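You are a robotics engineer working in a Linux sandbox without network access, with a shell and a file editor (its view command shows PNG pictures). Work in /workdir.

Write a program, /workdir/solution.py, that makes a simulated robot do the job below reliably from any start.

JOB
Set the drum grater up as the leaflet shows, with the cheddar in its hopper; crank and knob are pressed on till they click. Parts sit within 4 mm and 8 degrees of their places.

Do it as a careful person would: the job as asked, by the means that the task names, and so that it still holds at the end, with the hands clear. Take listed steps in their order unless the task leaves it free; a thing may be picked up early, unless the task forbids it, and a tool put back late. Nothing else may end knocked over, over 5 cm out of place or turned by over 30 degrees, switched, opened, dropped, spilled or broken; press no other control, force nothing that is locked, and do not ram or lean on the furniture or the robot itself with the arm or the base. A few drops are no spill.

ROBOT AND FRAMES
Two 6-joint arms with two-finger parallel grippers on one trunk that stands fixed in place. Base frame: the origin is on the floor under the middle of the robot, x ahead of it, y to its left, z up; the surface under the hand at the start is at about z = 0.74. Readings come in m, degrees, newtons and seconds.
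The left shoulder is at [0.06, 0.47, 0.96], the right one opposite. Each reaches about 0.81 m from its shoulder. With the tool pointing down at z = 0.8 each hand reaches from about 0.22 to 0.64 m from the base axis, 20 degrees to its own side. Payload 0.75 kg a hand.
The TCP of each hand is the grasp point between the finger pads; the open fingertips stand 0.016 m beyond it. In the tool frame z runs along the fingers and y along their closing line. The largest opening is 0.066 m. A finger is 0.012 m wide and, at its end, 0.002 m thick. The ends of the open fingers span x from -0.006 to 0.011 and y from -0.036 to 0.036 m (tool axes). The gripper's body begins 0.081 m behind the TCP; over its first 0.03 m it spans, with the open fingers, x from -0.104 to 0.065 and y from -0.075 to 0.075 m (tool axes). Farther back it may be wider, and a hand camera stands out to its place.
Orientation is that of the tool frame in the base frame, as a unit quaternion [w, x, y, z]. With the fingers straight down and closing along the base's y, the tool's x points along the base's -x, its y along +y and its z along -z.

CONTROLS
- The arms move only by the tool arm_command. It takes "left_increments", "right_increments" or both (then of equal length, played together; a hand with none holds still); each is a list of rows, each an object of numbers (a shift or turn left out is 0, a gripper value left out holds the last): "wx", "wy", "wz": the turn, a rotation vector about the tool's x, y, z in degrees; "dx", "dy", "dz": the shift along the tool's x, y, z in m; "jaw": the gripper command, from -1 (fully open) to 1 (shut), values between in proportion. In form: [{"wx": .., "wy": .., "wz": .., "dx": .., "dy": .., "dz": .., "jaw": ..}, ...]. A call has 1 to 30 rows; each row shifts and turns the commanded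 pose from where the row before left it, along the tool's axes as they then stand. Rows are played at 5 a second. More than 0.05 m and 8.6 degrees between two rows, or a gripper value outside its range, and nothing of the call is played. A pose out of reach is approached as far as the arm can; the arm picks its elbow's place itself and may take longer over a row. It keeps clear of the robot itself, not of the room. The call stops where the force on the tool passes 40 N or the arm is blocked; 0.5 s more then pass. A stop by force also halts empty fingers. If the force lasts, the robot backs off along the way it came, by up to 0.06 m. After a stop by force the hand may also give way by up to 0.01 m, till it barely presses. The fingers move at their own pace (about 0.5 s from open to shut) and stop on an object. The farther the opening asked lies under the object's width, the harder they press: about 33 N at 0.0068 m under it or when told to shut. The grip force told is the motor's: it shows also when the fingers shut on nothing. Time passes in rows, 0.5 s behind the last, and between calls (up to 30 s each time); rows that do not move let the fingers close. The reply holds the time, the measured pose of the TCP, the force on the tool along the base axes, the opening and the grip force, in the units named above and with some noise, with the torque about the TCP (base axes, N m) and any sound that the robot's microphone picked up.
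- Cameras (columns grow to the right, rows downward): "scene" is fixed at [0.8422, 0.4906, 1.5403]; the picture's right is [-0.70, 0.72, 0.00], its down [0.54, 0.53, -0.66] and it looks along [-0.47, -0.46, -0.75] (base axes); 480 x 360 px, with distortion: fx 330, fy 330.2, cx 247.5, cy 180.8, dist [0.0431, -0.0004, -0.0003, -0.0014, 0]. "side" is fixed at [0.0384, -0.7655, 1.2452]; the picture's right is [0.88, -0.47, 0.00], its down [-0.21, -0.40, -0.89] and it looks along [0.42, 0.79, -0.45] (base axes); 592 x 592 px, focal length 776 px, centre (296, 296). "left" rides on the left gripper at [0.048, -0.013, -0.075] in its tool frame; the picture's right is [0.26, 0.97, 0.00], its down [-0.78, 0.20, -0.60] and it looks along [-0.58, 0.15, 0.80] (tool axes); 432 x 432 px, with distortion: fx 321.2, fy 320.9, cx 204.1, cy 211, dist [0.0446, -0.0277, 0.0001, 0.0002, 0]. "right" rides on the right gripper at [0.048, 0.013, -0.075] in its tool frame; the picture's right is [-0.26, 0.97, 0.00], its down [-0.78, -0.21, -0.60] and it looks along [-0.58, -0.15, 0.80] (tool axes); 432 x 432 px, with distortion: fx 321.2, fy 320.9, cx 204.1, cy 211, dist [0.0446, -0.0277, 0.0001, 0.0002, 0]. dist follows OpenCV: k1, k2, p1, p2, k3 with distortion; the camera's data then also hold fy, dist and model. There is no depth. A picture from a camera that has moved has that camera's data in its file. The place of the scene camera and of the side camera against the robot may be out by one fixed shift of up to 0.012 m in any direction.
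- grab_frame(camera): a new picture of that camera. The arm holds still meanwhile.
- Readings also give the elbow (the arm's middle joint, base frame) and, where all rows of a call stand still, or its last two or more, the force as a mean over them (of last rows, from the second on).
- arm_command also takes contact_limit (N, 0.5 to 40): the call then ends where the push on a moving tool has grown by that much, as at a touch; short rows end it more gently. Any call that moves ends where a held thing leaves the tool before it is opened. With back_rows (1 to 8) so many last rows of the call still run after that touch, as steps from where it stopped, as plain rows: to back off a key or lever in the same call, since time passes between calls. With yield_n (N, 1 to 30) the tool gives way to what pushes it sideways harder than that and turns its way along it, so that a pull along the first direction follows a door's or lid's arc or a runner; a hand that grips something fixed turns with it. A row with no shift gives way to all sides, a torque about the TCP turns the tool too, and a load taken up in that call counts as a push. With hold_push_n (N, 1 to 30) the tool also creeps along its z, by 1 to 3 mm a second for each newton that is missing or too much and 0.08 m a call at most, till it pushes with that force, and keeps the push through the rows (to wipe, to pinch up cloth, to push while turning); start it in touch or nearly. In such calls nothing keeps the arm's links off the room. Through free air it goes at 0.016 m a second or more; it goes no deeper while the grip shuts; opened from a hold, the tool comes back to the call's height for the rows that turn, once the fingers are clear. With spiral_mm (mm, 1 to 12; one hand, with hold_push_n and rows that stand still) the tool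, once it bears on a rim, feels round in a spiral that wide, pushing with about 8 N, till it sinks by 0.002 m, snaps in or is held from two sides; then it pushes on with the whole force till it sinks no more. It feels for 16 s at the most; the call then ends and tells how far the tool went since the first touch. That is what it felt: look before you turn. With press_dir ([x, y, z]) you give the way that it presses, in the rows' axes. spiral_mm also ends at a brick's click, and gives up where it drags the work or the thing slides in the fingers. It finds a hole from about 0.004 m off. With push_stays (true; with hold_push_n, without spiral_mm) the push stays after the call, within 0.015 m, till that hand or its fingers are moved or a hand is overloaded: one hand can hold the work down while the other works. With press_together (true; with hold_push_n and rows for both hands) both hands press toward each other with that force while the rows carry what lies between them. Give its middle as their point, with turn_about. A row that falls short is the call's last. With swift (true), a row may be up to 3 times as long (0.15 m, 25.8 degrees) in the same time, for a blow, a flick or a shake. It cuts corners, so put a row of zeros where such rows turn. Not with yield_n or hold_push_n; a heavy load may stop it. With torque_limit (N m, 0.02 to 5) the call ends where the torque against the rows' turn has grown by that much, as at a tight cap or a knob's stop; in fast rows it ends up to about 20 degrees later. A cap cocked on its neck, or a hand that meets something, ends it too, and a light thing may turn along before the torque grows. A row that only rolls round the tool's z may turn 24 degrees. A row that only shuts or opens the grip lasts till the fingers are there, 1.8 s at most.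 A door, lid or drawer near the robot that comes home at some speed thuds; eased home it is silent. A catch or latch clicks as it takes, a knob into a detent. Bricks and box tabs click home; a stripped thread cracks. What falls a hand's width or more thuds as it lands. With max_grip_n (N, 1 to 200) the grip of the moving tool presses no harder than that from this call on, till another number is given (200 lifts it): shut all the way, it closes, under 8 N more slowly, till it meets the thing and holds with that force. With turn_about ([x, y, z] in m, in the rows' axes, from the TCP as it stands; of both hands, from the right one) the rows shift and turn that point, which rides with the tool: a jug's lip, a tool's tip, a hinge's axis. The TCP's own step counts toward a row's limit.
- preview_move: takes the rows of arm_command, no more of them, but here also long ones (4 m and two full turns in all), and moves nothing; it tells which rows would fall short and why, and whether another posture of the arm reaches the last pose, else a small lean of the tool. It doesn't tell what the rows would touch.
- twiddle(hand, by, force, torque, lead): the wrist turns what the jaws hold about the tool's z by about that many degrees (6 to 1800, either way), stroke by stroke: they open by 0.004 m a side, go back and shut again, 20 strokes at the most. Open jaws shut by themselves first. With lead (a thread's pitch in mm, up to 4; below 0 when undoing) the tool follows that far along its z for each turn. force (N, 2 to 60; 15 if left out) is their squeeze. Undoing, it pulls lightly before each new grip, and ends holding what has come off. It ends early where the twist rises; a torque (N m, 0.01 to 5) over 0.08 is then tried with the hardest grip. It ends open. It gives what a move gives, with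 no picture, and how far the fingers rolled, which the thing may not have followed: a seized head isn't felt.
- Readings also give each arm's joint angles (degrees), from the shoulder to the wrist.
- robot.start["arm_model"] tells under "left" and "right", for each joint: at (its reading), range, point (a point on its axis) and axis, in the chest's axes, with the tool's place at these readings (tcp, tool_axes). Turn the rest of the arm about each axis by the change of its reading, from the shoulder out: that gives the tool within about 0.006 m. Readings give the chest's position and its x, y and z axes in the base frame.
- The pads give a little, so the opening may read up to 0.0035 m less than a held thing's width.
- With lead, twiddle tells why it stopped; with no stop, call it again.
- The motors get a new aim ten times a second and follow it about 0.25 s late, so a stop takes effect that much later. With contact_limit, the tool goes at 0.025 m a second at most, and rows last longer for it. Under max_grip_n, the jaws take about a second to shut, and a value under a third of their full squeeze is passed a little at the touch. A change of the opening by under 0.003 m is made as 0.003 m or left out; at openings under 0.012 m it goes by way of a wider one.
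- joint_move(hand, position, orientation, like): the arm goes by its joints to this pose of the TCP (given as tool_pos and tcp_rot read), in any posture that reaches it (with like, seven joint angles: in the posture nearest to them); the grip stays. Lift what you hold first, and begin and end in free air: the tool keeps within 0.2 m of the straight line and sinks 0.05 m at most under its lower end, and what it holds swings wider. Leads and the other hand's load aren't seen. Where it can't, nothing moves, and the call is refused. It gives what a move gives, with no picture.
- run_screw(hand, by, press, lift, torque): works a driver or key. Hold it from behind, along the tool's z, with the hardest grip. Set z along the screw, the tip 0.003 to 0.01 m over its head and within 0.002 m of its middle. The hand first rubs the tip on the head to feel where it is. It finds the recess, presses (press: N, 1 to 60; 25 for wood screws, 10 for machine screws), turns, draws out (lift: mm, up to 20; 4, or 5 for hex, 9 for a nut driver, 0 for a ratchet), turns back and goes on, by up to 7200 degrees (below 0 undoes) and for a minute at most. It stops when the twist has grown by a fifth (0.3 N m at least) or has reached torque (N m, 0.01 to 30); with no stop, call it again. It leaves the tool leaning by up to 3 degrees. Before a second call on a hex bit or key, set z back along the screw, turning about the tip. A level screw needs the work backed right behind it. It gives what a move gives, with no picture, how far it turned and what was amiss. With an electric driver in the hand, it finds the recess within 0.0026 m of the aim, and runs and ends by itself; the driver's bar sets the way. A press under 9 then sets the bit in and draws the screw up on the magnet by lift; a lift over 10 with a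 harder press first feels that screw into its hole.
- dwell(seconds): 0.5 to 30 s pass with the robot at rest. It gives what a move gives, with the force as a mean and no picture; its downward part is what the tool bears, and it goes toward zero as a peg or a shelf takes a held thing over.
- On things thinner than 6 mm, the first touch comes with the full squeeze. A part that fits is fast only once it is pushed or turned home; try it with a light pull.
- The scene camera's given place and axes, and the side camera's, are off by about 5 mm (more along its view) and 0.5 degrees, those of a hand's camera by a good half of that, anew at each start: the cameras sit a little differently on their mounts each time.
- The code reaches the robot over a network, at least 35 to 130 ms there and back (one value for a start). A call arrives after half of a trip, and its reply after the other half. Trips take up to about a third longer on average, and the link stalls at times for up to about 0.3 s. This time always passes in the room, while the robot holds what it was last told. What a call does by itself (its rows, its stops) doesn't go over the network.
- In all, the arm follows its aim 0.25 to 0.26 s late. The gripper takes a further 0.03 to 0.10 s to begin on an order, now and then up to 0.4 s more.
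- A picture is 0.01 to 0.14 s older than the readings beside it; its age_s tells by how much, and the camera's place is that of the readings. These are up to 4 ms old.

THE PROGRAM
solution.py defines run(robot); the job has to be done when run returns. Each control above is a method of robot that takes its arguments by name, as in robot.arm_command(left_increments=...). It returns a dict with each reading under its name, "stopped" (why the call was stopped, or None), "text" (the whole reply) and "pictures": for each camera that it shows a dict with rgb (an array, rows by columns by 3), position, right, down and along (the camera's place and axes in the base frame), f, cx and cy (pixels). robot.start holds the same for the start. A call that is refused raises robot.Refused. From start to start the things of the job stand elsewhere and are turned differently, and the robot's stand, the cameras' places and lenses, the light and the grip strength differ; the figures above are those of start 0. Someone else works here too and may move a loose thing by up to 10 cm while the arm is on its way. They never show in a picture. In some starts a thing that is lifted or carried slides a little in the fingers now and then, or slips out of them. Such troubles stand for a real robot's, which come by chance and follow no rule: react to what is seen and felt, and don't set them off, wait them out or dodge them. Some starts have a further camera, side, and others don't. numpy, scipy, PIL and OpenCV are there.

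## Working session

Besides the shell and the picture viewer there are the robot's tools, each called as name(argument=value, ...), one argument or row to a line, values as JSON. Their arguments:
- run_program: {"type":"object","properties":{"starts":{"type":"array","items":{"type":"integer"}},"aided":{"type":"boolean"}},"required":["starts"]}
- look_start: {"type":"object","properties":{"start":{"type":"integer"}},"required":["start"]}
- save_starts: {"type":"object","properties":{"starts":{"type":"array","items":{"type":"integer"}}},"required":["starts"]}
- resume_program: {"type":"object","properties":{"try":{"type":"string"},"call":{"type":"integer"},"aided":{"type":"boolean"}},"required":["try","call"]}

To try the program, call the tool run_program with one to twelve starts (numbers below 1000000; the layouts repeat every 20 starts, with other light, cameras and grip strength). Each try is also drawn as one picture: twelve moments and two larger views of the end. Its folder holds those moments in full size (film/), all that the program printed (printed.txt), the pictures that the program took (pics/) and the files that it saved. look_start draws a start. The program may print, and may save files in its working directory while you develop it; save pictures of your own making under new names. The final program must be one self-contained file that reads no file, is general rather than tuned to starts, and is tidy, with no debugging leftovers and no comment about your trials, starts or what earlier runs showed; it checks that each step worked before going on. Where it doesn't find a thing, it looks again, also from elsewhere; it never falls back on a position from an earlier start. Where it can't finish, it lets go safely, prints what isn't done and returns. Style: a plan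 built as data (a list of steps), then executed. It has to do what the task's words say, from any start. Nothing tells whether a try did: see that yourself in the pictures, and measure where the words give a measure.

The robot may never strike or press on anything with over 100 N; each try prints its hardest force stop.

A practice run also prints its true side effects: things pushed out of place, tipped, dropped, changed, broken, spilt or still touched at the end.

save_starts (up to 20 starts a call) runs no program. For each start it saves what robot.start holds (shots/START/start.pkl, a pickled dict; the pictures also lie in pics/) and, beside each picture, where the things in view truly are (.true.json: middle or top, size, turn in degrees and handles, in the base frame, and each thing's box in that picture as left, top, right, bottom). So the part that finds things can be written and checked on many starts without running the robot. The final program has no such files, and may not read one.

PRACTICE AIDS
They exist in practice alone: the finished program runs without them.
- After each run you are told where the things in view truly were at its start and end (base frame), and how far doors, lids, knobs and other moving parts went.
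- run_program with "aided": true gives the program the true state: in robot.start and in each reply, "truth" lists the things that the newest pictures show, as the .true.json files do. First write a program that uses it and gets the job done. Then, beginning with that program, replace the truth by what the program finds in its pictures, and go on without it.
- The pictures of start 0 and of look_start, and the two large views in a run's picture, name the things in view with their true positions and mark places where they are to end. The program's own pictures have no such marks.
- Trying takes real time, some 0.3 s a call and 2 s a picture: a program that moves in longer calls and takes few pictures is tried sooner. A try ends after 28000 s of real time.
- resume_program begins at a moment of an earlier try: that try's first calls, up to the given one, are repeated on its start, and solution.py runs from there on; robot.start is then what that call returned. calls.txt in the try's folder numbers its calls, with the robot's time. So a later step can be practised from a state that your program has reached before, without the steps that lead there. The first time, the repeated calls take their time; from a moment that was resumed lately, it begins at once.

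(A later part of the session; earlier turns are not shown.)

View /workdir/v/a.png

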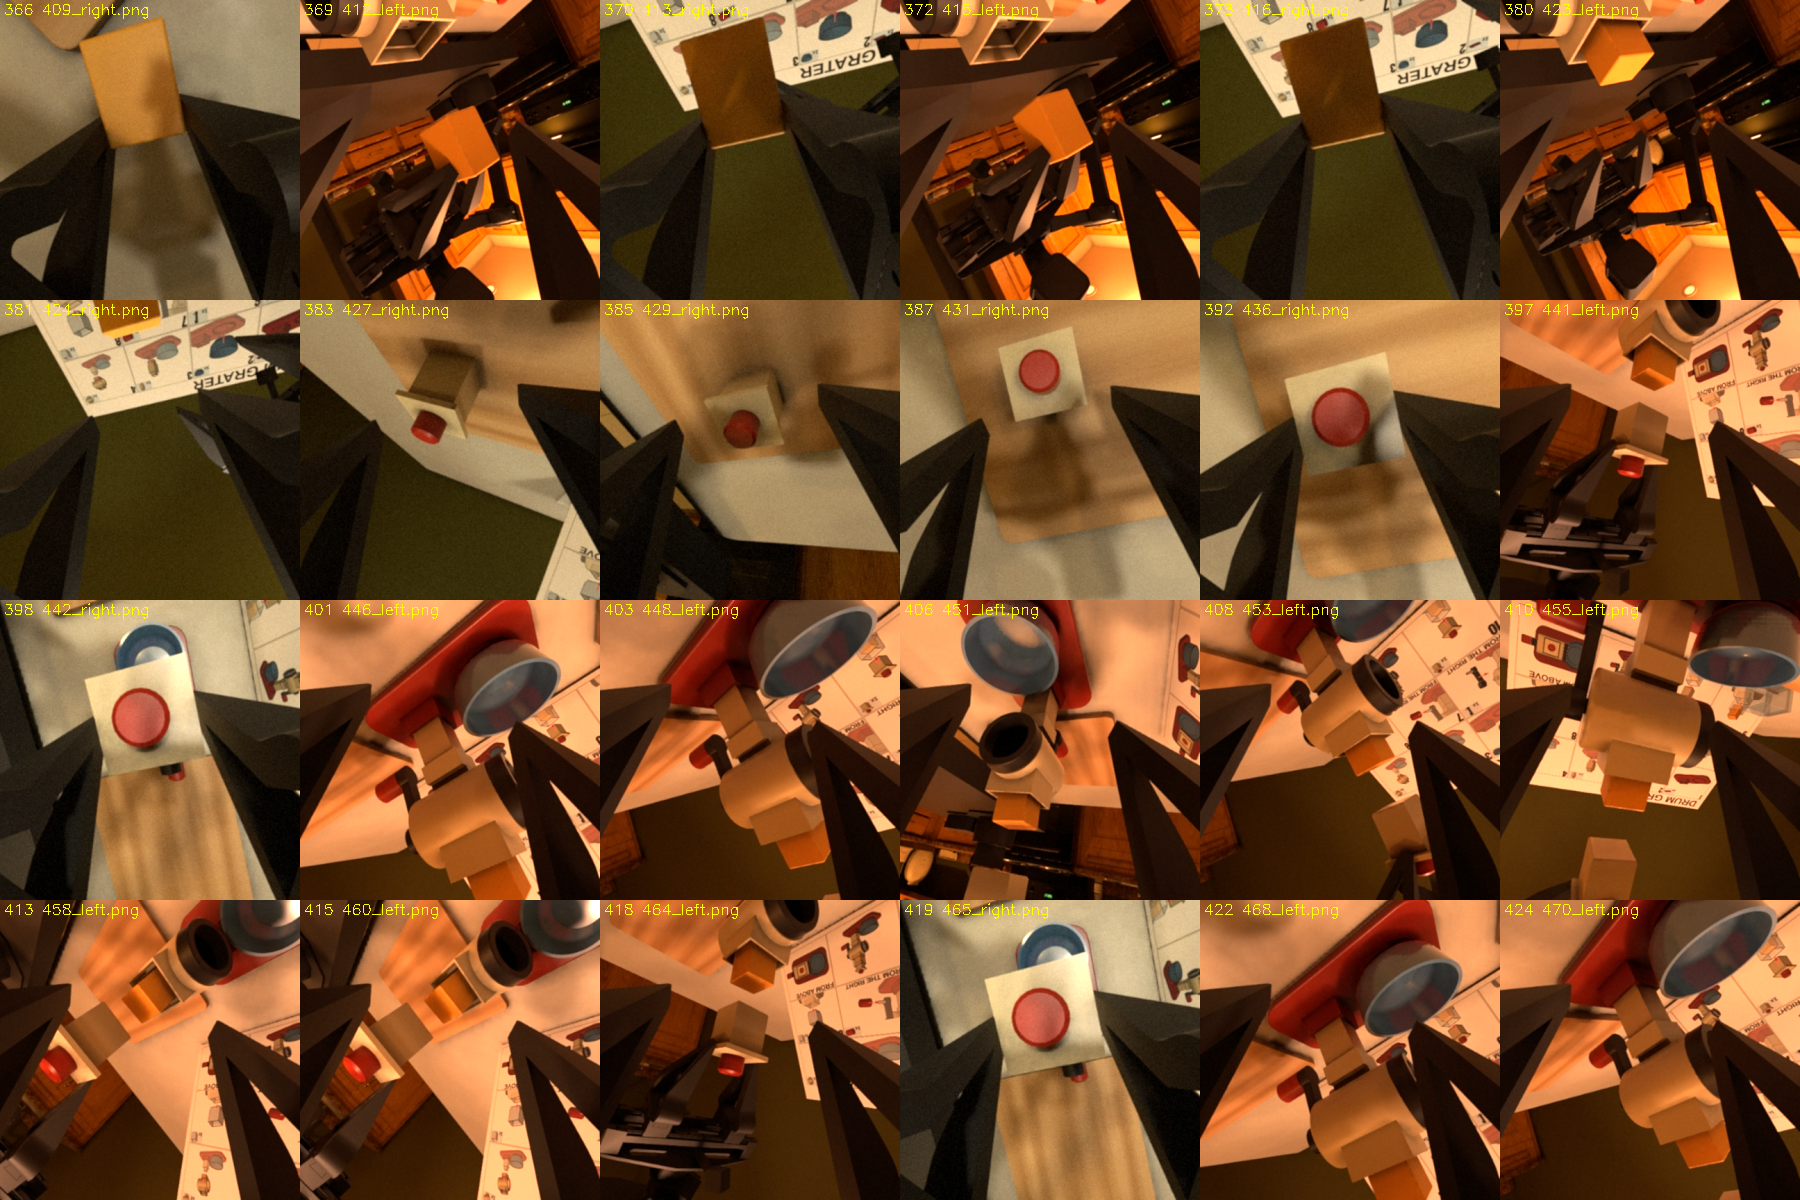

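```bash
cd /workdir && cp solution.py old/solution_033.py && cp -r src old/src_033 && cat > solution.py <<'EOF'
def run(robot):
    s = robot.start
    print({k: s[k] for k in ('left_tool_pos', 'right_tool_pos', 'left_joint angles', 'right_joint angles', 'right_finger_gap')}, s.get('text', '')[-200:])
    for cam in ('scene', 'left', 'right'):
        r = robot.grab_frame(camera=cam)
        print([t for t in r.get('truth', []) if 'hopper' in str(t)[:60]])
EOF
cat src/k_hand.py src/g_rig.py src/h_plan.py
```

```text
# ---------------------------------------------------------------- handling

GRIP_FORCE = {'cheddar': 5}


def tool_for(belief, name, T):
    """The tool's pose that puts a held part at T."""
    return T @ inv(belief.value[name])


def draw_back(rig, side):
    rig.slide(side, rig.belief.pose(side) @ shift(0, 0, -BACK_OFF))


def back_off(rig, side, width):
    """Opens the fingers a little wider than a thing is, and draws them back."""
    rig.grip(side, opening(width))
    draw_back(rig, side)


def reach(rig, side, name, grasp):
    """Brings the open fingers round a thing, looking at it once more on the way."""
    belief = rig.belief
    planned = belief.pose(name) @ grasp.tool
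    travel(rig, side, belief.joints_for(side, planned @ shift(0, 0, -BACK_OFF)), opening(grasp.width))
    lost = observe(rig, [side], [] if seated(belief, name) else [name], spread(2, 3) if name in RESTS else 2 * IN_PLANE)
    belief.relabel(name, min(twins(name, 1), key=lambda twin: apart(belief.pose(name) @ twin @ grasp.tool, planned)[1]))
    tool = belief.pose(name) @ grasp.tool
    if lost or np.any(np.array(apart(tool, planned)) > (0.012, 20)):
        rig.doubtful.add(name)
        raise Trouble(f'the {name} is no longer where it was')
    rig.slide(side, tool @ shift(0, 0, -0.025))
    rig.slide(side, tool)
    rig.steer(side, tool, tool @ shift(*TIP), spread(1.3, 1.5), 4)


def seize(rig, side, name, grasp):
    reach(rig, side, name, grasp)
    rig.grip(side, 0, GRIP_FORCE.get(name, 200))
    say(' gripped', name, rig.arms[side].gap, grasp.width, DEV['grip'][side])  #DEV
    if not max(grasp.width - 4.5 * MM, 1.2 * MM) < rig.arms[side].gap < grasp.width + 2.5 * MM:
        back_off(rig, side, max(grasp.width, rig.arms[side].gap))
        rig.belief.missed.append((name, grasp.width))
        raise Trouble(f'the fingers missed the {name}')


def pick(rig, name, move):
    """Takes a part up and sees how it lies between the fingers."""
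    belief, side, grasp = rig.belief, move.side, move.grasp
    belief.relabel(name, move.start)
    seize(rig, side, name, grasp)
    # Closing centres the part between the fingers and squares it to them.
    belief.hang(name, side)
    tip, rig.grasps[side] = belief.pose(side) @ shift(*TIP), grasp
    off = delta(inv(tip) @ belief.pose(name) @ grasp.tool @ shift(*TIP), np.eye(4)) * (1, 0, 1, 0, 1, 0)
    belief.value[name] = shift(*TIP) @ nudged(np.eye(4), off) @ shift(*-TIP) @ inv(grasp.tool)
    belief.loosen(name, spread((1.2, 0.6, 1.2), (1.5, 3, 1.5)), tip)
    rig.slide(side, moved(belief.pose(side), way_out(belief, name, belief.pose(name))))
    check_hold(rig, name, [side])


def landing(belief, name):
    """The pose in which a held part would first touch something if it fell straight down."""
    side, T = belief.carrier(name), belief.pose(name)
    room, cloud = Room(belief, side, [OTHER[side]]), apply(T, SHAPES[name].edge)
    fall = next(fall for fall in np.arange(0, 1, 2 * MM) if room.distances(cloud - Z * (fall + 3 * MM)).min() < -MM)
    return moved(T, -Z * fall)


def has_slipped(rig, side):
    """Whether a hand has lost its load, which is then taken to lie somewhere below."""
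    belief, name = rig.belief, rig.belief.load(side)
    if rig.arms[side].gap > 1.2 * MM:
        return False
    belief.add(name, landing(belief, name), spread(7, 12))
    return True


def check_hold(rig, name, sides):
    """Looks at a held part, which may have slid in the fingers or out of them; tells whether it is seen."""
    belief, side = rig.belief, rig.belief.carrier(name)
    if has_slipped(rig, side):
        raise Trouble(f'the {name} has slipped out of the fingers')
    belief.loosen(name, spread((0.6, 0.15, 0.6), (0.3, 1, 0.3)), belief.pose(side) @ shift(*TIP))
    return not observe(rig, sides, [name]) or not observe(rig, sides, [name], spread(6, 12))


def release(rig, name, parent):
    belief, side = rig.belief, rig.belief.carrier(name)
    rig.relax(side)
    belief.hang(name, parent)
    belief.loosen(name, spread(1.2, 2))
    back_off(rig, side, rig.arms[side].gap + 2 * MM)


def advance(rig, name, goal, out, beyond):
    """Leads a held part toward a goal and a little beyond; returns how far short of the goal it has stayed."""
    belief, side = rig.belief, rig.belief.carrier(name)
    arm, path = rig.arms[side], rig.line(side, tool_for(belief, name, moved(goal, -out * beyond)))
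    rig.send({side: arm.orders(paced(side, [arm.q, *path], 0.04))})
    miss = delta(belief.pose(name), goal)
    say('   advance', name, beyond, np.r_[miss[:3] @ goal[:3, :3], miss[3:] @ goal[:3, :3]] / spread(1, 1), arm.force)  #DEV
    return miss[:3] @ out


def set_down(rig, name, goal):
    belief, side = rig.belief, rig.belief.carrier(name)
    travel(rig, side, belief.joints_for(side, tool_for(belief, name, moved(goal, LIFT * Z))))
    check_hold(rig, name, [side])
    rig.slide(side, tool_for(belief, name, moved(goal, 0.008 * Z)))
    for beyond in (2 * MM, 5 * MM):
        if advance(rig, name, goal, Z, beyond) < 0.7 * MM:
            break
    release(rig, name, None)


def let_go(rig, name):
    """Lowers a held part onto whatever is under it."""
    belief = rig.belief
    rig.slide(belief.carrier(name), tool_for(belief, name, landing(belief, name)), 0.04)
    release(rig, name, None)


def put_aside(rig, name):
    """Sets a held or loose part down at a free spot."""
    belief = rig.belief
    if not belief.carrier(name):
        locate(rig, name)
        pick(rig, name, plan_move(belief, name, []))
    set_down(rig, name, plan_move(belief, name, [], held=rig.grasps[belief.carrier(name)]).end)


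# ---------------------------------------------------------------- moving

OPEN = 0.066
STIFFNESS = np.array([200, 350, 300, 100, 150, 50])
STICTION = np.radians([0.25, 0.22, 0.05, 0.1, 0, 0.05])
SCATTER = np.radians([0.11, 0.17, 0.2, 0.17, 0.17, 0.2])
JOINT_SETS = np.array(list(product((False, True), repeat=6))[1:])


def lead(side, q, heading):
    """How far the command has to run ahead of joints that head one way, against weight and friction."""
    tool, axes, origins = linkage(side, q)
    weight = -np.cross(axes, origins[3] + 0.1 * tool[:3, 2] - origins)[:, 2]
    friction = np.array([0.16, 0.32 + 1.66 * abs(weight[1]), 0.46, 0.16, 0.28, 0.19])
    return np.radians(heading * friction - weight * np.array([0, 2.4, 1.8, 4, 2, 0]))


class Arm:
    """One arm's latest readings, and the joint angles that it was last told."""

    def __init__(self, side, reading):
        self.side, self.gain, self.anchor = side, None, np.full(6, 9.0)
        self.read(reading)
        self.forget()

    def forget(self, sagged=0.5):
        """The robot has set the command itself; it is learnt anew from where the joints come to rest."""
        self.told, self.lessons = self.q + sagged * lead(self.side, self.q, 0), np.zeros(6)

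    def read(self, reading):
        """The joints read coarsely, so they are sharpened with the tool's pose."""
        q = np.radians(reading[self.side + '_joint angles'])[[0, 1, 3, 4, 5, 6]]
        tool = pose(Rotation.from_quat(np.roll(reading[self.side + '_tcp_rot'], -1)).as_matrix(),
                    reading[self.side + '_tool_pos'])
        sigma = spread(0.2, 0.08)
        J = jacobian(self.side, q, tool[:3, 3]) / sigma[:, None]
        miss = delta(tool, forward(self.side, q)) / sigma
        self.q = q + np.linalg.solve(J.T @ J + np.eye(6) / (0.04 * DEG) ** 2, J.T @ miss)
        self.gap, self.force = reading[self.side + '_finger_gap'], np.array(reading[self.side + '_wrist_force'])

    def is_home(self):
        return np.abs(self.q - HOME).max() < 0.1

    def orders(self, path):
        """The commands that make the joints follow a path and wait at its end."""
        heading, orders = np.zeros(6), []
        for before, q in zip([self.q, *path], path):
            heading = np.clip(heading + (q - before) / (0.1 * DEG), -1, 1)
            orders.append(q + lead(self.side, q, heading) + (len(path) == 1) * heading * STICTION)
        return orders + orders[-1:] * 2

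    def rows(self, orders):
        rows = []
        for q in orders:
            q = np.clip(q, LIMITS[:, 0] - 5 * DEG, LIMITS[:, 1] + 5 * DEG)
            count = int(max(np.array(apart(forward(self.side, self.told), forward(self.side, q))) / (0.045, 8))) + 1
            poses = [forward(self.side, between) for between in np.linspace(self.told, q, count + 1)]
            for A, B in zip(poses, poses[1:]):
                step = delta(inv(A) @ B, np.eye(4)) / spread(1000, 1)
                rows.append(dict(zip(('dx', 'dy', 'dz', 'wx', 'wy', 'wz'), step.tolist())))
            self.told = q
        return rows


def paced(side, waypoints, speed):
    """One posture for each row along straight lines in the joints, easing in and out."""
    fine = np.vstack([np.linspace(a, b, 12) for a, b in zip(waypoints, waypoints[1:])])
    tools = [forward(side, q) for q in fine]
    steps = [max(*(np.array(apart(A, B)) / (speed / 5, 40 * speed)), np.abs(a - b).max() / (50 * speed * DEG))
             for A, B, a, b in zip(tools, tools[1:], fine, fine[1:])]
    along = np.r_[0, np.cumsum(steps)]
    count = int(along[-1]) + (3 if along[-1] > 1 else 1)
    pace = np.minimum(1, 0.4 * np.minimum(np.arange(count) + 1, count - np.arange(count)))
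    return list(np.transpose([np.interp(pace.cumsum() / pace.sum() * along[-1], along, column) for column in fine.T]))


def stroke(J, out):
    """The joints' step for each metre along a line. Each joint that moves adds scatter, so the way may slant."""
    def outcome(joints):
        step, weights = np.zeros(6), np.repeat((2 * MM, 0.2 * MM), 3)
        step[joints] = np.linalg.lstsq(weights[:, None] * J[:, joints], weights * np.r_[out, 0, 0, 0], rcond=None)[0]
        step /= max(out @ J[:3] @ step, 1e-9)
        scatter = (J[:3] - np.outer(J[:3] @ step, out @ J[:3])) * joints * SCATTER
        return np.sum(scatter ** 2) + np.sum((weights * (J @ step - np.r_[out, 0, 0, 0])) ** 2), step

    return min(map(outcome, JOINT_SETS), key=lambda pair: pair[0])[1]


class Rig:
    """The robot, with what is believed of it and of the things before it."""

    def __init__(self, robot):
        self.robot, self.belief, self.arms = robot, Belief(), {side: Arm(side, robot.start) for side in SIDES}
        self.plays, self.grasps, self.misfits, self.doubtful = 0, {}, set(), set()
        self.pressing, self.clicked, self.checked = None, set(), set()
        self.note_stances()

    def note_stances(self):
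        belief = self.belief
        for side, arm in self.arms.items():
            if np.abs(arm.q - arm.anchor).max() > 3 * DEG:
                self.plays, arm.anchor = self.plays + 1, arm.q
                belief.add(('play', self.plays), np.eye(4), spread(0.4, 0.12))
                belief.stances[side] = Stance(arm.q, arm.gap, ('play', self.plays))
            belief.stances[side] = Stance(arm.q, arm.gap, belief.stances[side].play)
        for name in set(belief.names) - {stance.play for stance in belief.stances.values()}:
            if name[0] == 'play' and name[1] < self.plays - 14:
                belief.drop(name)

    def send(self, orders, gaps=None, rest=0, **options):
        """Plays each arm's commands and some rows of rest; raises Trouble where the robot stops."""
        rows = {side: self.arms[side].rows(qs) for side, qs in orders.items()}
        count = max(map(len, rows.values())) + rest
        for part in rows.values():
            part += [dict(dx=0.0) for _ in range(count - len(part))]
        for side, gap in (gaps or {}).items():
            rows[side][0]['jaw'] = float(np.clip(1 - 2 * gap / OPEN, -1, 1))
        for first in range(0, count, 30):
            increments = {side + '_increments': part[first:first + 30] for side, part in rows.items()}
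            reply = self.robot.arm_command(**increments, **options)
            if re.search('heard:.*(snap|click)', reply['text']):
                self.clicked.add(self.pressing)
            for arm in self.arms.values():
                arm.read(reply)
            self.note_stances()
            dev_sent(self, orders, first + 30 >= count, reply, options)  #DEV
            if reply['stopped'] or 'out of reach' in reply['text']:
                for side, arm in self.arms.items():
                    arm.forget(0.5 if side in orders else 1)
                raise Trouble(f'the arm stopped: {reply["stopped"] or "out of reach"}')

    def follow(self, side, waypoints, speed=0.16, gap=None):
        """Goes through free air, ends with slack joints, and learns from how far they missed."""
        arm, goal = self.arms[side], waypoints[-1]
        moving = np.abs(goal - arm.q) > 0.1 * DEG
        orders = arm.orders(paced(side, [arm.q, *waypoints], speed)) + [goal + lead(side, goal, 0)]
        self.send({side: orders}, None if gap is None else {side: gap})
        dev_log('follow', side, len(orders), goal, arm.q, moving, orders[-2] - orders[-1])  #DEV
        if apart(forward(side, goal), forward(side, arm.q))[0] > (0.015 if arm.lessons[1:3].all() else 0.03):
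            self.relax(side)
            arm.forget(1)
            raise Trouble('the arm is held up')
        arm.lessons += moving
        arm.told = arm.told + moving * (arm.q - goal) / np.clip(arm.lessons, 1, 4)

    def relax(self, *sides):
        """Takes all push out of the arms."""
        slack = {side: self.arms[side].q + lead(side, self.arms[side].q, 0) for side in sides}
        self.send({side: np.linspace(self.arms[side].told, q, 4)[1:] for side, q in slack.items()})

    def send_home(self, side):
        """Takes an idle arm out of the other's way; tells whether it went."""
        arm = self.arms[side]
        for berth in (0.025, 0.012) * (not self.belief.load(side) and not arm.is_home()):
            if path := Room(self.belief, side).route(arm.q, HOME, arm.gap, berth):
                self.follow(side, path)
                return True
        return False

    def crowded(self, side, q, berth):
        """Whether a posture brings an arm too near the other."""
        return Room(self.belief, side, (*self.belief.things, 'table', 'stand')).margin_at(q, OPEN) < berth

    def line(self, side, goal):
        """Joint waypoints along which the tool goes straight to a goal; the other arm makes room for them."""
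        here = self.belief.pose(side)
        play = inv(here) @ self.belief.tool_at(side, self.arms[side].q)
        tools = [nudged(here, delta(goal, here) * share) @ play for share in (0.25, 0.5, 0.75, 1)]
        path = self.belief.joints_for(side, np.array(tools))
        if np.isnan(path).any():
            raise Trouble('the way is out of reach')
        if self.crowded(side, path[-1], 0.012):
            say('CROWDED', DEV['calls'])  #DEV
            self.send_home(OTHER[side])
        return list(path)

    def slide(self, side, goal, speed=0.06, gap=None):
        self.follow(side, self.line(side, goal), speed, gap)

    def steer(self, side, goal, where, sigma, tries=5):
        """Corrects the tool till it lies at the goal, to within sigma in the axes of a frame that rides with it."""
        arm, weigh = self.arms[side], adjoint(pose(where[:3, :3].T)) / sigma[:, None]
        for _ in range(tries):
            here = self.belief.pose(side) @ inv(goal) @ where
            miss, J = weigh @ delta(where, here), weigh @ jacobian(side, arm.q, here[:3, 3])
            say('   steer', miss * sigma / spread(1, 1))  #DEV
            if np.abs(miss).max() < 1:
                break

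            def outcome(joints):
                """Joints stick and slip, so each one that is moved adds its scatter."""
                step = np.zeros(6)
                step[joints] = np.linalg.lstsq(J[:, joints], miss, rcond=None)[0]
                return np.sum((miss - J @ step) ** 2) + np.sum((J * joints * SCATTER) ** 2), step

            self.follow(side, [arm.q + min(map(outcome, JOINT_SETS), key=lambda pair: pair[0])[1]])

    def grip(self, side, gap, force=200):
        self.send({side: []}, {side: gap}, rest=3, max_grip_n=force)

    def look(self, side):
        view = View(side, self.robot.grab_frame(camera=side)['pictures'][side], self.belief.stances)
        view.balance(self.belief.pose(view.camera), self.arms[side].gain)
        return view


# ---------------------------------------------------------------- keeping clear

def body_cloud(shape):
    return np.vstack([shape.corners, shape.edge, shape.skin])


BODY = Shape(wedge(BLACK, (-32, 30, -75, 75, -125), (-32, 30, -75, 75, -81)),
             wedge(BLACK, (30, 66, -26, 26, -104), (40, 66, -26, 26, -66)),
             wedge(BLACK, (-104, -30, -23, 23, -158), (-104, -55, -23, 23, -102)),
             wedge(BLACK, (-34, 34, -32, 32, -225), (-34, 34, -32, 32, -125)), spacing=12)
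JAW = Shape(wedge(BLACK, (-23, 21, 5.4, 26, -45), (-1.5, 8.4, 0, 2, 16.5)),
            wedge(BLACK, (-30, 32, 2, 32, -81), (-24, 30, 4, 28, -43)), spacing=5)
BODY_CLOUD, JAW_CLOUD = body_cloud(BODY), np.vstack([body_cloud(JAW), FINGER.edge[FINGER.edge[:, 2] > 4 * MM]])
EASEL = Shape(wedge(PAPER, (-101, 100, -216, 216, 0), (51, 60, -216, 216, 268)), spacing=50)
STAND = Shape(Piece(BLACK, circle(260, 16), circle(260, 16), -600, 600, (750, 40), 1),
              block(BLACK, 400, 220, 700, 1500, (-180, 0)), block(BLACK, 200, 220, 700, 1000, (60, 470)),
              block(BLACK, 200, 220, 700, 1000, (60, -470)), spacing=200)
TIP = np.array([3.45, 0, 13.5]) * MM
HOME = np.radians([5, -28, 110, 0, 88, 0])


def forearm(side, q):
    return np.linspace(*linkage(side, q)[2][2:4], 12)


class Room:
    """What one arm has to keep clear of."""

    def __init__(self, belief, side, without=(), ahead=()):
        """Ahead are postures that the other arm is yet to pass through."""
        self.belief, self.side, self.limb = belief, side, None
        self.floor = 0 if 'table' in without else TABLE_TOP
        solids = {name: (EASEL if name == 'leaflet' else SHAPES[name], belief.pose(name))
                  for name in belief.things if name not in without and belief.carrier(name) != side}
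        if 'stand' not in without:
            solids['stand'] = STAND, np.eye(4)
        if OTHER[side] not in without:
            q, gap, _ = belief.stances[OTHER[side]]
            tools = [belief.tool_at(OTHER[side], q) for q in (q, *ahead)]
            solids.update(enumerate([(BODY, T) for T in tools] + [(JAW, U) for T in tools for U in fingers(T, gap)]))
            self.limb = cKDTree(np.vstack([forearm(OTHER[side], q) for q in (q, *ahead)]))
        self.solids = {name: (shape, inv(T), apply(T, shape.middle)) for name, (shape, T) in solids.items()}
        held = [apply(inv(belief.pose(side)) @ belief.pose(name), SHAPES[name].edge[::3])
                for name in belief.things if belief.carrier(name) == side and name not in without]
        self.load = np.vstack([np.zeros((0, 3))] + held)

    def distances(self, points, far=0.04):
        out = np.minimum(points[:, 2] - self.floor, far)
        for shape, to_solid, centre in self.solids.values():
            near = np.flatnonzero(((points - centre) ** 2).sum(1) < (shape.radius + far) ** 2)
            if len(near):
                out[near] = np.minimum(out[near], shape.distance(apply(to_solid, points[near])))
        if self.limb:
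            out = np.minimum(out, self.limb.query(points, distance_upper_bound=0.14)[0] - 0.045)
        return out

    def margin(self, tool, gap):
        """The fingers' and the load's least distance from anything; the gripper's body has to keep further off."""
        jaws = np.vstack([apply(T, JAW_CLOUD) for T in fingers(tool, gap)] + [apply(tool, self.load)])
        return min(self.distances(jaws).min(), self.distances(apply(tool, BODY_CLOUD)).min() - 6 * MM)

    def margin_at(self, q, gap):
        return min(self.distances(forearm(self.side, q), 0.09).min() - 0.05,
                   self.margin(self.belief.tool_at(self.side, q), gap))

    def in_sight(self, eye, points, without=()):
        seen = np.ones(len(points), bool)
        for name, (shape, to_solid, _) in self.solids.items():
            if name not in without:
                seen &= ~shape.hides(apply(to_solid, eye), apply(to_solid, points))
        return seen

    def route(self, start, goal, gap, berth=0.025):
        """Joint waypoints from start to goal that keep a wide berth, as far as the two ends let them, or None."""
        ends = [(self.belief.tool_at(self.side, q), self.margin_at(q, gap)) for q in (start, goal)]

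        def free(q):
            tool = self.belief.tool_at(self.side, q)
            wanted = min(margin - 2 * MM + 8 * berth * max(apart(tool, T)[0] - 0.01, 0) for T, margin in ends)
            return self.margin_at(q, gap) > min(wanted, berth)

        @lru_cache(None)
        def passable(a, b):
            count = int(np.abs(stops[a] - stops[b]) @ (0.6, 0.6, 0.4, 0.2, 0.2, 0.1) / 0.02) + 2
            return all(map(free, RANDOM.permutation(np.linspace(stops[a], stops[b], count))))

        stops = [start, goal, HOME]
        if passable(0, 1):
            return [goal]
        for height in np.repeat((0.03, 0.06, 0.1, 0.15, 0.22), 6):
            for T, _ in ends:
                for away in (Z - T[:3, 2] * RANDOM.uniform(), -T[:3, 2]):
                    stops.append(self.belief.joints_for(self.side, moved(T, RANDOM.normal(away, 0.25) * height)))
            for share in (0, 0.5, 1):
                stops.append(start + (goal - start) * share + (RANDOM.normal(size=6) - (0, 2, 0, 0, 0, 0)) * height)
        stops = np.array(stops[:2] + [q for q in stops[2:] if allowed(q) and free(q)])
        lengths = np.linalg.norm((stops - stops[:, None]) * (2, 2, 1.5, 1, 1, 0.7), axis=2) + 0.1
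        if len(self.load):
            places = np.array([forward(self.side, q)[:3, 3] for q in stops])
            excess = places[:, 2] - max(0.9, *places[:2, 2] + 0.03)
            lengths += 10 * np.maximum(excess, 0) + 2 * ~self.belief.over_table(places, 0.08)
        for tried in range(250):
            chain = cheapest(lengths, [1])
            blocked = next((leg for leg in zip(chain, chain[1:]) if not passable(*leg)), None)
            if not blocked:
                return list(stops[chain[1:]]) or None
            lengths[blocked] = np.inf
            lengths[:, list(blocked)] += 0.05 + tried / 300
        return None


def cheapest(links, goals):
    """The cheapest chain of links from the first node to one of the goals; empty if there is none."""
    totals, before = dijkstra(np.where(np.isinf(links), 0, links), indices=0, return_predecessors=True)
    chain = [goal for goal in [min(goals, key=totals.__getitem__)] if totals[goal] < np.inf]
    while chain and chain[0]:
        chain.insert(0, before[chain[0]])
    return chain


def strain(q):
    """A cost that grows toward the stretched elbow, the straight wrist and the joints' limits."""
    room = np.minimum(q - LIMITS[:, 0], LIMITS[:, 1] - q) / np.radians([20, 15, 35, 30, 25, 20])
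    return np.nan_to_num(2 * np.sum(np.maximum(1 - room, 0) ** 2, -1) + 0.1 * q[..., 3] ** 2, nan=np.inf)


def viewpoints(belief, side, points, distance, avoid=(), rise=45, prefer=None, without=(), ahead=()):
    """Postures, the best first, in which a hand's camera sees some points from another side than the eyes to avoid."""
    room, centre = Room(belief, side, [name for name in without if name in SIDES], ahead), points.mean(0)
    here, gap, _ = belief.stances[side]
    sight = frame(MOUNT[side][:3, 3], MOUNT[side][:3, :3] @ (0, -0.2, 1), Y)
    reach, height, bearing, roll = np.mgrid[1:1.8:0.35, 10:90:15, 0:360:15, -40:41:40].reshape(4, -1)
    R = Rotation.from_euler('ZYZ', np.c_[bearing, 90 + height, roll], degrees=True).as_matrix()
    ways = -R[:, :, 2]
    eyes = centre + ways * distance * reach[:, None]
    q = belief.joints_for(side, stacked(R, eyes) @ inv(sight))
    costs = (strain(q) + (reach - 1) + ((height - rise) / 45) ** 2 + 0.2 * np.abs(np.nan_to_num(q) - here).max(1)
             + sum(4 * np.maximum(np.abs(ways @ unit(eye - centre)) - 0.4, 0) ** 2 for eye in avoid)
             + (0 if prefer is None else 3 * (1 - (ways @ np.transpose(prefer)).max(1)))
             + 2 * np.linalg.norm(eyes - SHOULDER[side], axis=1))
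    checked = set()
    while costs[k := costs.argmin()] < np.inf:
        if k in checked:
            yield costs[k], side, q[k]
            costs[ways @ ways[k] > 0.8] = np.inf
        elif room.margin_at(q[k], gap if len(room.load) else OPEN) > 0.028:
            costs[k] += 4 * (1 - room.in_sight(eyes[k], points, without).mean())
            checked.add(k)
        else:
            costs[k] = np.inf


def find_way(rig, side, q, width):
    """A clear way to a posture, or None; an idle other arm that is in the way goes home first."""
    if rig.crowded(side, q, 0.025) and not rig.send_home(OTHER[side]):
        return None
    for berth in (0.025, 0.02, 0.012, 0.012):
        if path := Room(rig.belief, side).route(rig.arms[side].q, q, width, berth):
            return path
        rig.send_home(OTHER[side])
    return None


def travel(rig, side, q, gap=None):
    path = not np.isnan(q).any() and find_way(rig, side, q, max(rig.arms[side].gap, gap or 0))
    if not path:
        raise Trouble('no clear way was found')
    rig.follow(side, path, gap=gap)


def aim(rig, sides, *target, **wishes):
    """Brings the handiest of some hands' cameras to bear on a target; returns that hand, or None."""
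    options = heapq.merge(*(viewpoints(rig.belief, side, *target, **wishes) for side in sides), key=lambda o: o[0])
    for _, side, q in islice(options, 4):
        if path := find_way(rig, side, q, OPEN):
            rig.follow(side, path, gap=OPEN)
            return side
    return None
```

resume_program(
  try="033_start106",
  call=355,
  aided=true,
)

```text
start 106: the program ran to its end; ended at 733 s after 3 calls; force stops 0; side effects: none; picture: runs/034_start106/film.png
truly, at the start (base frame, m): grater base middle [0.424, 0.051, 0.757], turned -70.0 degrees; grater post middle [0.381, -0.351, 0.791], turned -129.0 degrees; grater barrel middle [0.354, 0.246, 0.798], turned 142.0 degrees; grating drum middle [0.308, 0.368, 0.779], turned 90.0 degrees; grater hopper middle [0.524, -0.227, 0.763], turned -93.0 degrees; cheddar block middle [0.505, -0.331, 0.756], turned -30.0 degrees; grater pusher middle [0.343, -0.278, 0.782], turned 178.0 degrees; small blue bowl middle [0.421, 0.436, 0.775], turned 25.0 degrees; grater crank middle [0.296, -0.127, 0.764], turned 0.0 degrees; grater knob middle [0.283, -0.209, 0.764], turned 0.0 degrees; prep board middle [0.349, -0.217, 0.746], turned -90.0 degrees; prep board middle [0.366, 0.32, 0.75], turned -90.0 degrees; grater leaflet middle [0.624, 0.055, 0.873], turned -90.0 degrees
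truly, at the end (base frame, m): grater base middle [0.387, 0.032, 0.757], turned -91.0 degrees; grater post middle [0.387, -0.007, 0.791], turned 89.0 degrees; grater barrel middle [0.387, -0.011, 0.86], turned -91.0 degrees; grating drum middle [0.387, -0.011, 0.863], turned 0.0 degrees; grater hopper middle [0.502, 0.219, 0.766], turned -180.0 degrees; cheddar block middle [0.505, -0.331, 0.756], turned -30.0 degrees; grater pusher middle [0.343, -0.278, 0.782], turned 178.0 degrees; small blue bowl middle [0.388, 0.07, 0.775], turned 140.0 degrees; grater crank middle [0.388, -0.067, 0.832], turned 0.0 degrees; grater knob middle [0.389, -0.079, 0.801], turned -1.0 degrees; prep board middle [0.349, -0.217, 0.746], turned -90.0 degrees; grater leaflet middle [0.624, 0.055, 0.873], turned -90.0 degrees; prep board middle [0.366, 0.32, 0.75], turned -90.0 degrees
{'left_tool_pos': [0.4187, 0.0386, 0.9499], 'right_tool_pos': [0.4927, -0.2849, 0.8016], 'left_joint angles': [37.1, 43.3, 0.0, 53.2, 39.8, 85.2, -89.9], 'right_joint angles': [34.5, 43.3, 0.0, 79.7, -29.0, 72.2, 65.6], 'right_finger_gap': 0.0657}  [0.265, -0.329, 1.1379]
right joints allow a turn about the tool's z of: [110.0, -240.0]
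chest position: [0.0, 0.0, 0.9599]
chest axes: [[1.0, 0.0, 0.0], [0.0, 1.0, 0.0], [0.0, 0.0, 1.0]]
heard: thud
[{'name': 'grater hopper', 'centre': [0.502, 0.219, 0.766], 'size': [0.046, 0.046, 0.052], 'yaw': -180.0, 'tilt': 90, 'foot_top_z': [0.74, 0.792]}]
[{'name': 'grater hopper', 'centre': [0.502, 0.219, 0.766], 'size': [0.046, 0.046, 0.052], 'yaw': -180.0, 'tilt': 90, 'foot_top_z': [0.74, 0.792]}]
[{'name': 'grater hopper', 'centre': [0.502, 0.219, 0.766], 'size': [0.046, 0.046, 0.052], 'yaw': -180.0, 'tilt': 90, 'foot_top_z': [0.74, 0.792]}]
```

resume_program(
  try="033_start106",
  call=354,
  aided=true,
)

```text
start 106: the program ran to its end; ended at 726 s after 3 calls; force stops 0; side effects: none; picture: runs/035_start106/film.png
truly, at the start (base frame, m): grater base middle [0.424, 0.051, 0.757], turned -70.0 degrees; grater post middle [0.381, -0.351, 0.791], turned -129.0 degrees; grater barrel middle [0.354, 0.246, 0.798], turned 142.0 degrees; grating drum middle [0.308, 0.368, 0.779], turned 90.0 degrees; grater hopper middle [0.524, -0.227, 0.763], turned -93.0 degrees; cheddar block middle [0.505, -0.331, 0.756], turned -30.0 degrees; grater pusher middle [0.343, -0.278, 0.782], turned 178.0 degrees; small blue bowl middle [0.421, 0.436, 0.775], turned 25.0 degrees; grater crank middle [0.296, -0.127, 0.764], turned 0.0 degrees; grater knob middle [0.283, -0.209, 0.764], turned 0.0 degrees; prep board middle [0.349, -0.217, 0.746], turned -90.0 degrees; prep board middle [0.366, 0.32, 0.75], turned -90.0 degrees; grater leaflet middle [0.624, 0.055, 0.873], turned -90.0 degrees
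truly, at the end (base frame, m): grater base middle [0.387, 0.032, 0.757], turned -91.0 degrees; grater post middle [0.387, -0.007, 0.791], turned 89.0 degrees; grater barrel middle [0.387, -0.011, 0.86], turned -91.0 degrees; grating drum middle [0.387, -0.011, 0.863], turned 3.0 degrees; grater hopper middle [0.387, -0.007, 0.922], turned 179.0 degrees; cheddar block middle [0.505, -0.331, 0.756], turned -30.0 degrees; grater pusher middle [0.343, -0.278, 0.782], turned 178.0 degrees; small blue bowl middle [0.388, 0.07, 0.775], turned 140.0 degrees; grater crank middle [0.386, -0.067, 0.832], turned 4.0 degrees; grater knob middle [0.387, -0.078, 0.801], turned -1.0 degrees; grater leaflet middle [0.624, 0.055, 0.873], turned -90.0 degrees; prep board middle [0.349, -0.217, 0.746], turned -90.0 degrees; prep board middle [0.366, 0.32, 0.75], turned -90.0 degrees
{'left_tool_pos': [0.4185, 0.0385, 0.9497], 'right_tool_pos': [0.3187, 0.0048, 0.9197], 'left_joint angles': [37.2, 43.3, 0.0, 53.2, 39.7, 85.2, -89.9], 'right_joint angles': [82.3, 51.0, 0.0, 86.9, -104.9, 92.1, 134.2], 'right_finger_gap': 0.0629} taken
[{'name': 'grater hopper', 'centre': [0.387, -0.007, 0.922], 'size': [0.046, 0.046, 0.052], 'yaw': 179.0, 'tilt': 0, 'foot_top_z': [0.896, 0.948]}]
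[{'name': 'grater hopper', 'centre': [0.387, -0.007, 0.922], 'size': [0.046, 0.046, 0.052], 'yaw': 179.0, 'tilt': 0, 'foot_top_z': [0.896, 0.948]}]
[{'name': 'grater hopper', 'centre': [0.387, -0.007, 0.922], 'size': [0.046, 0.046, 0.052], 'yaw': 179.0, 'tilt': 0, 'foot_top_z': [0.896, 0.948]}]
```

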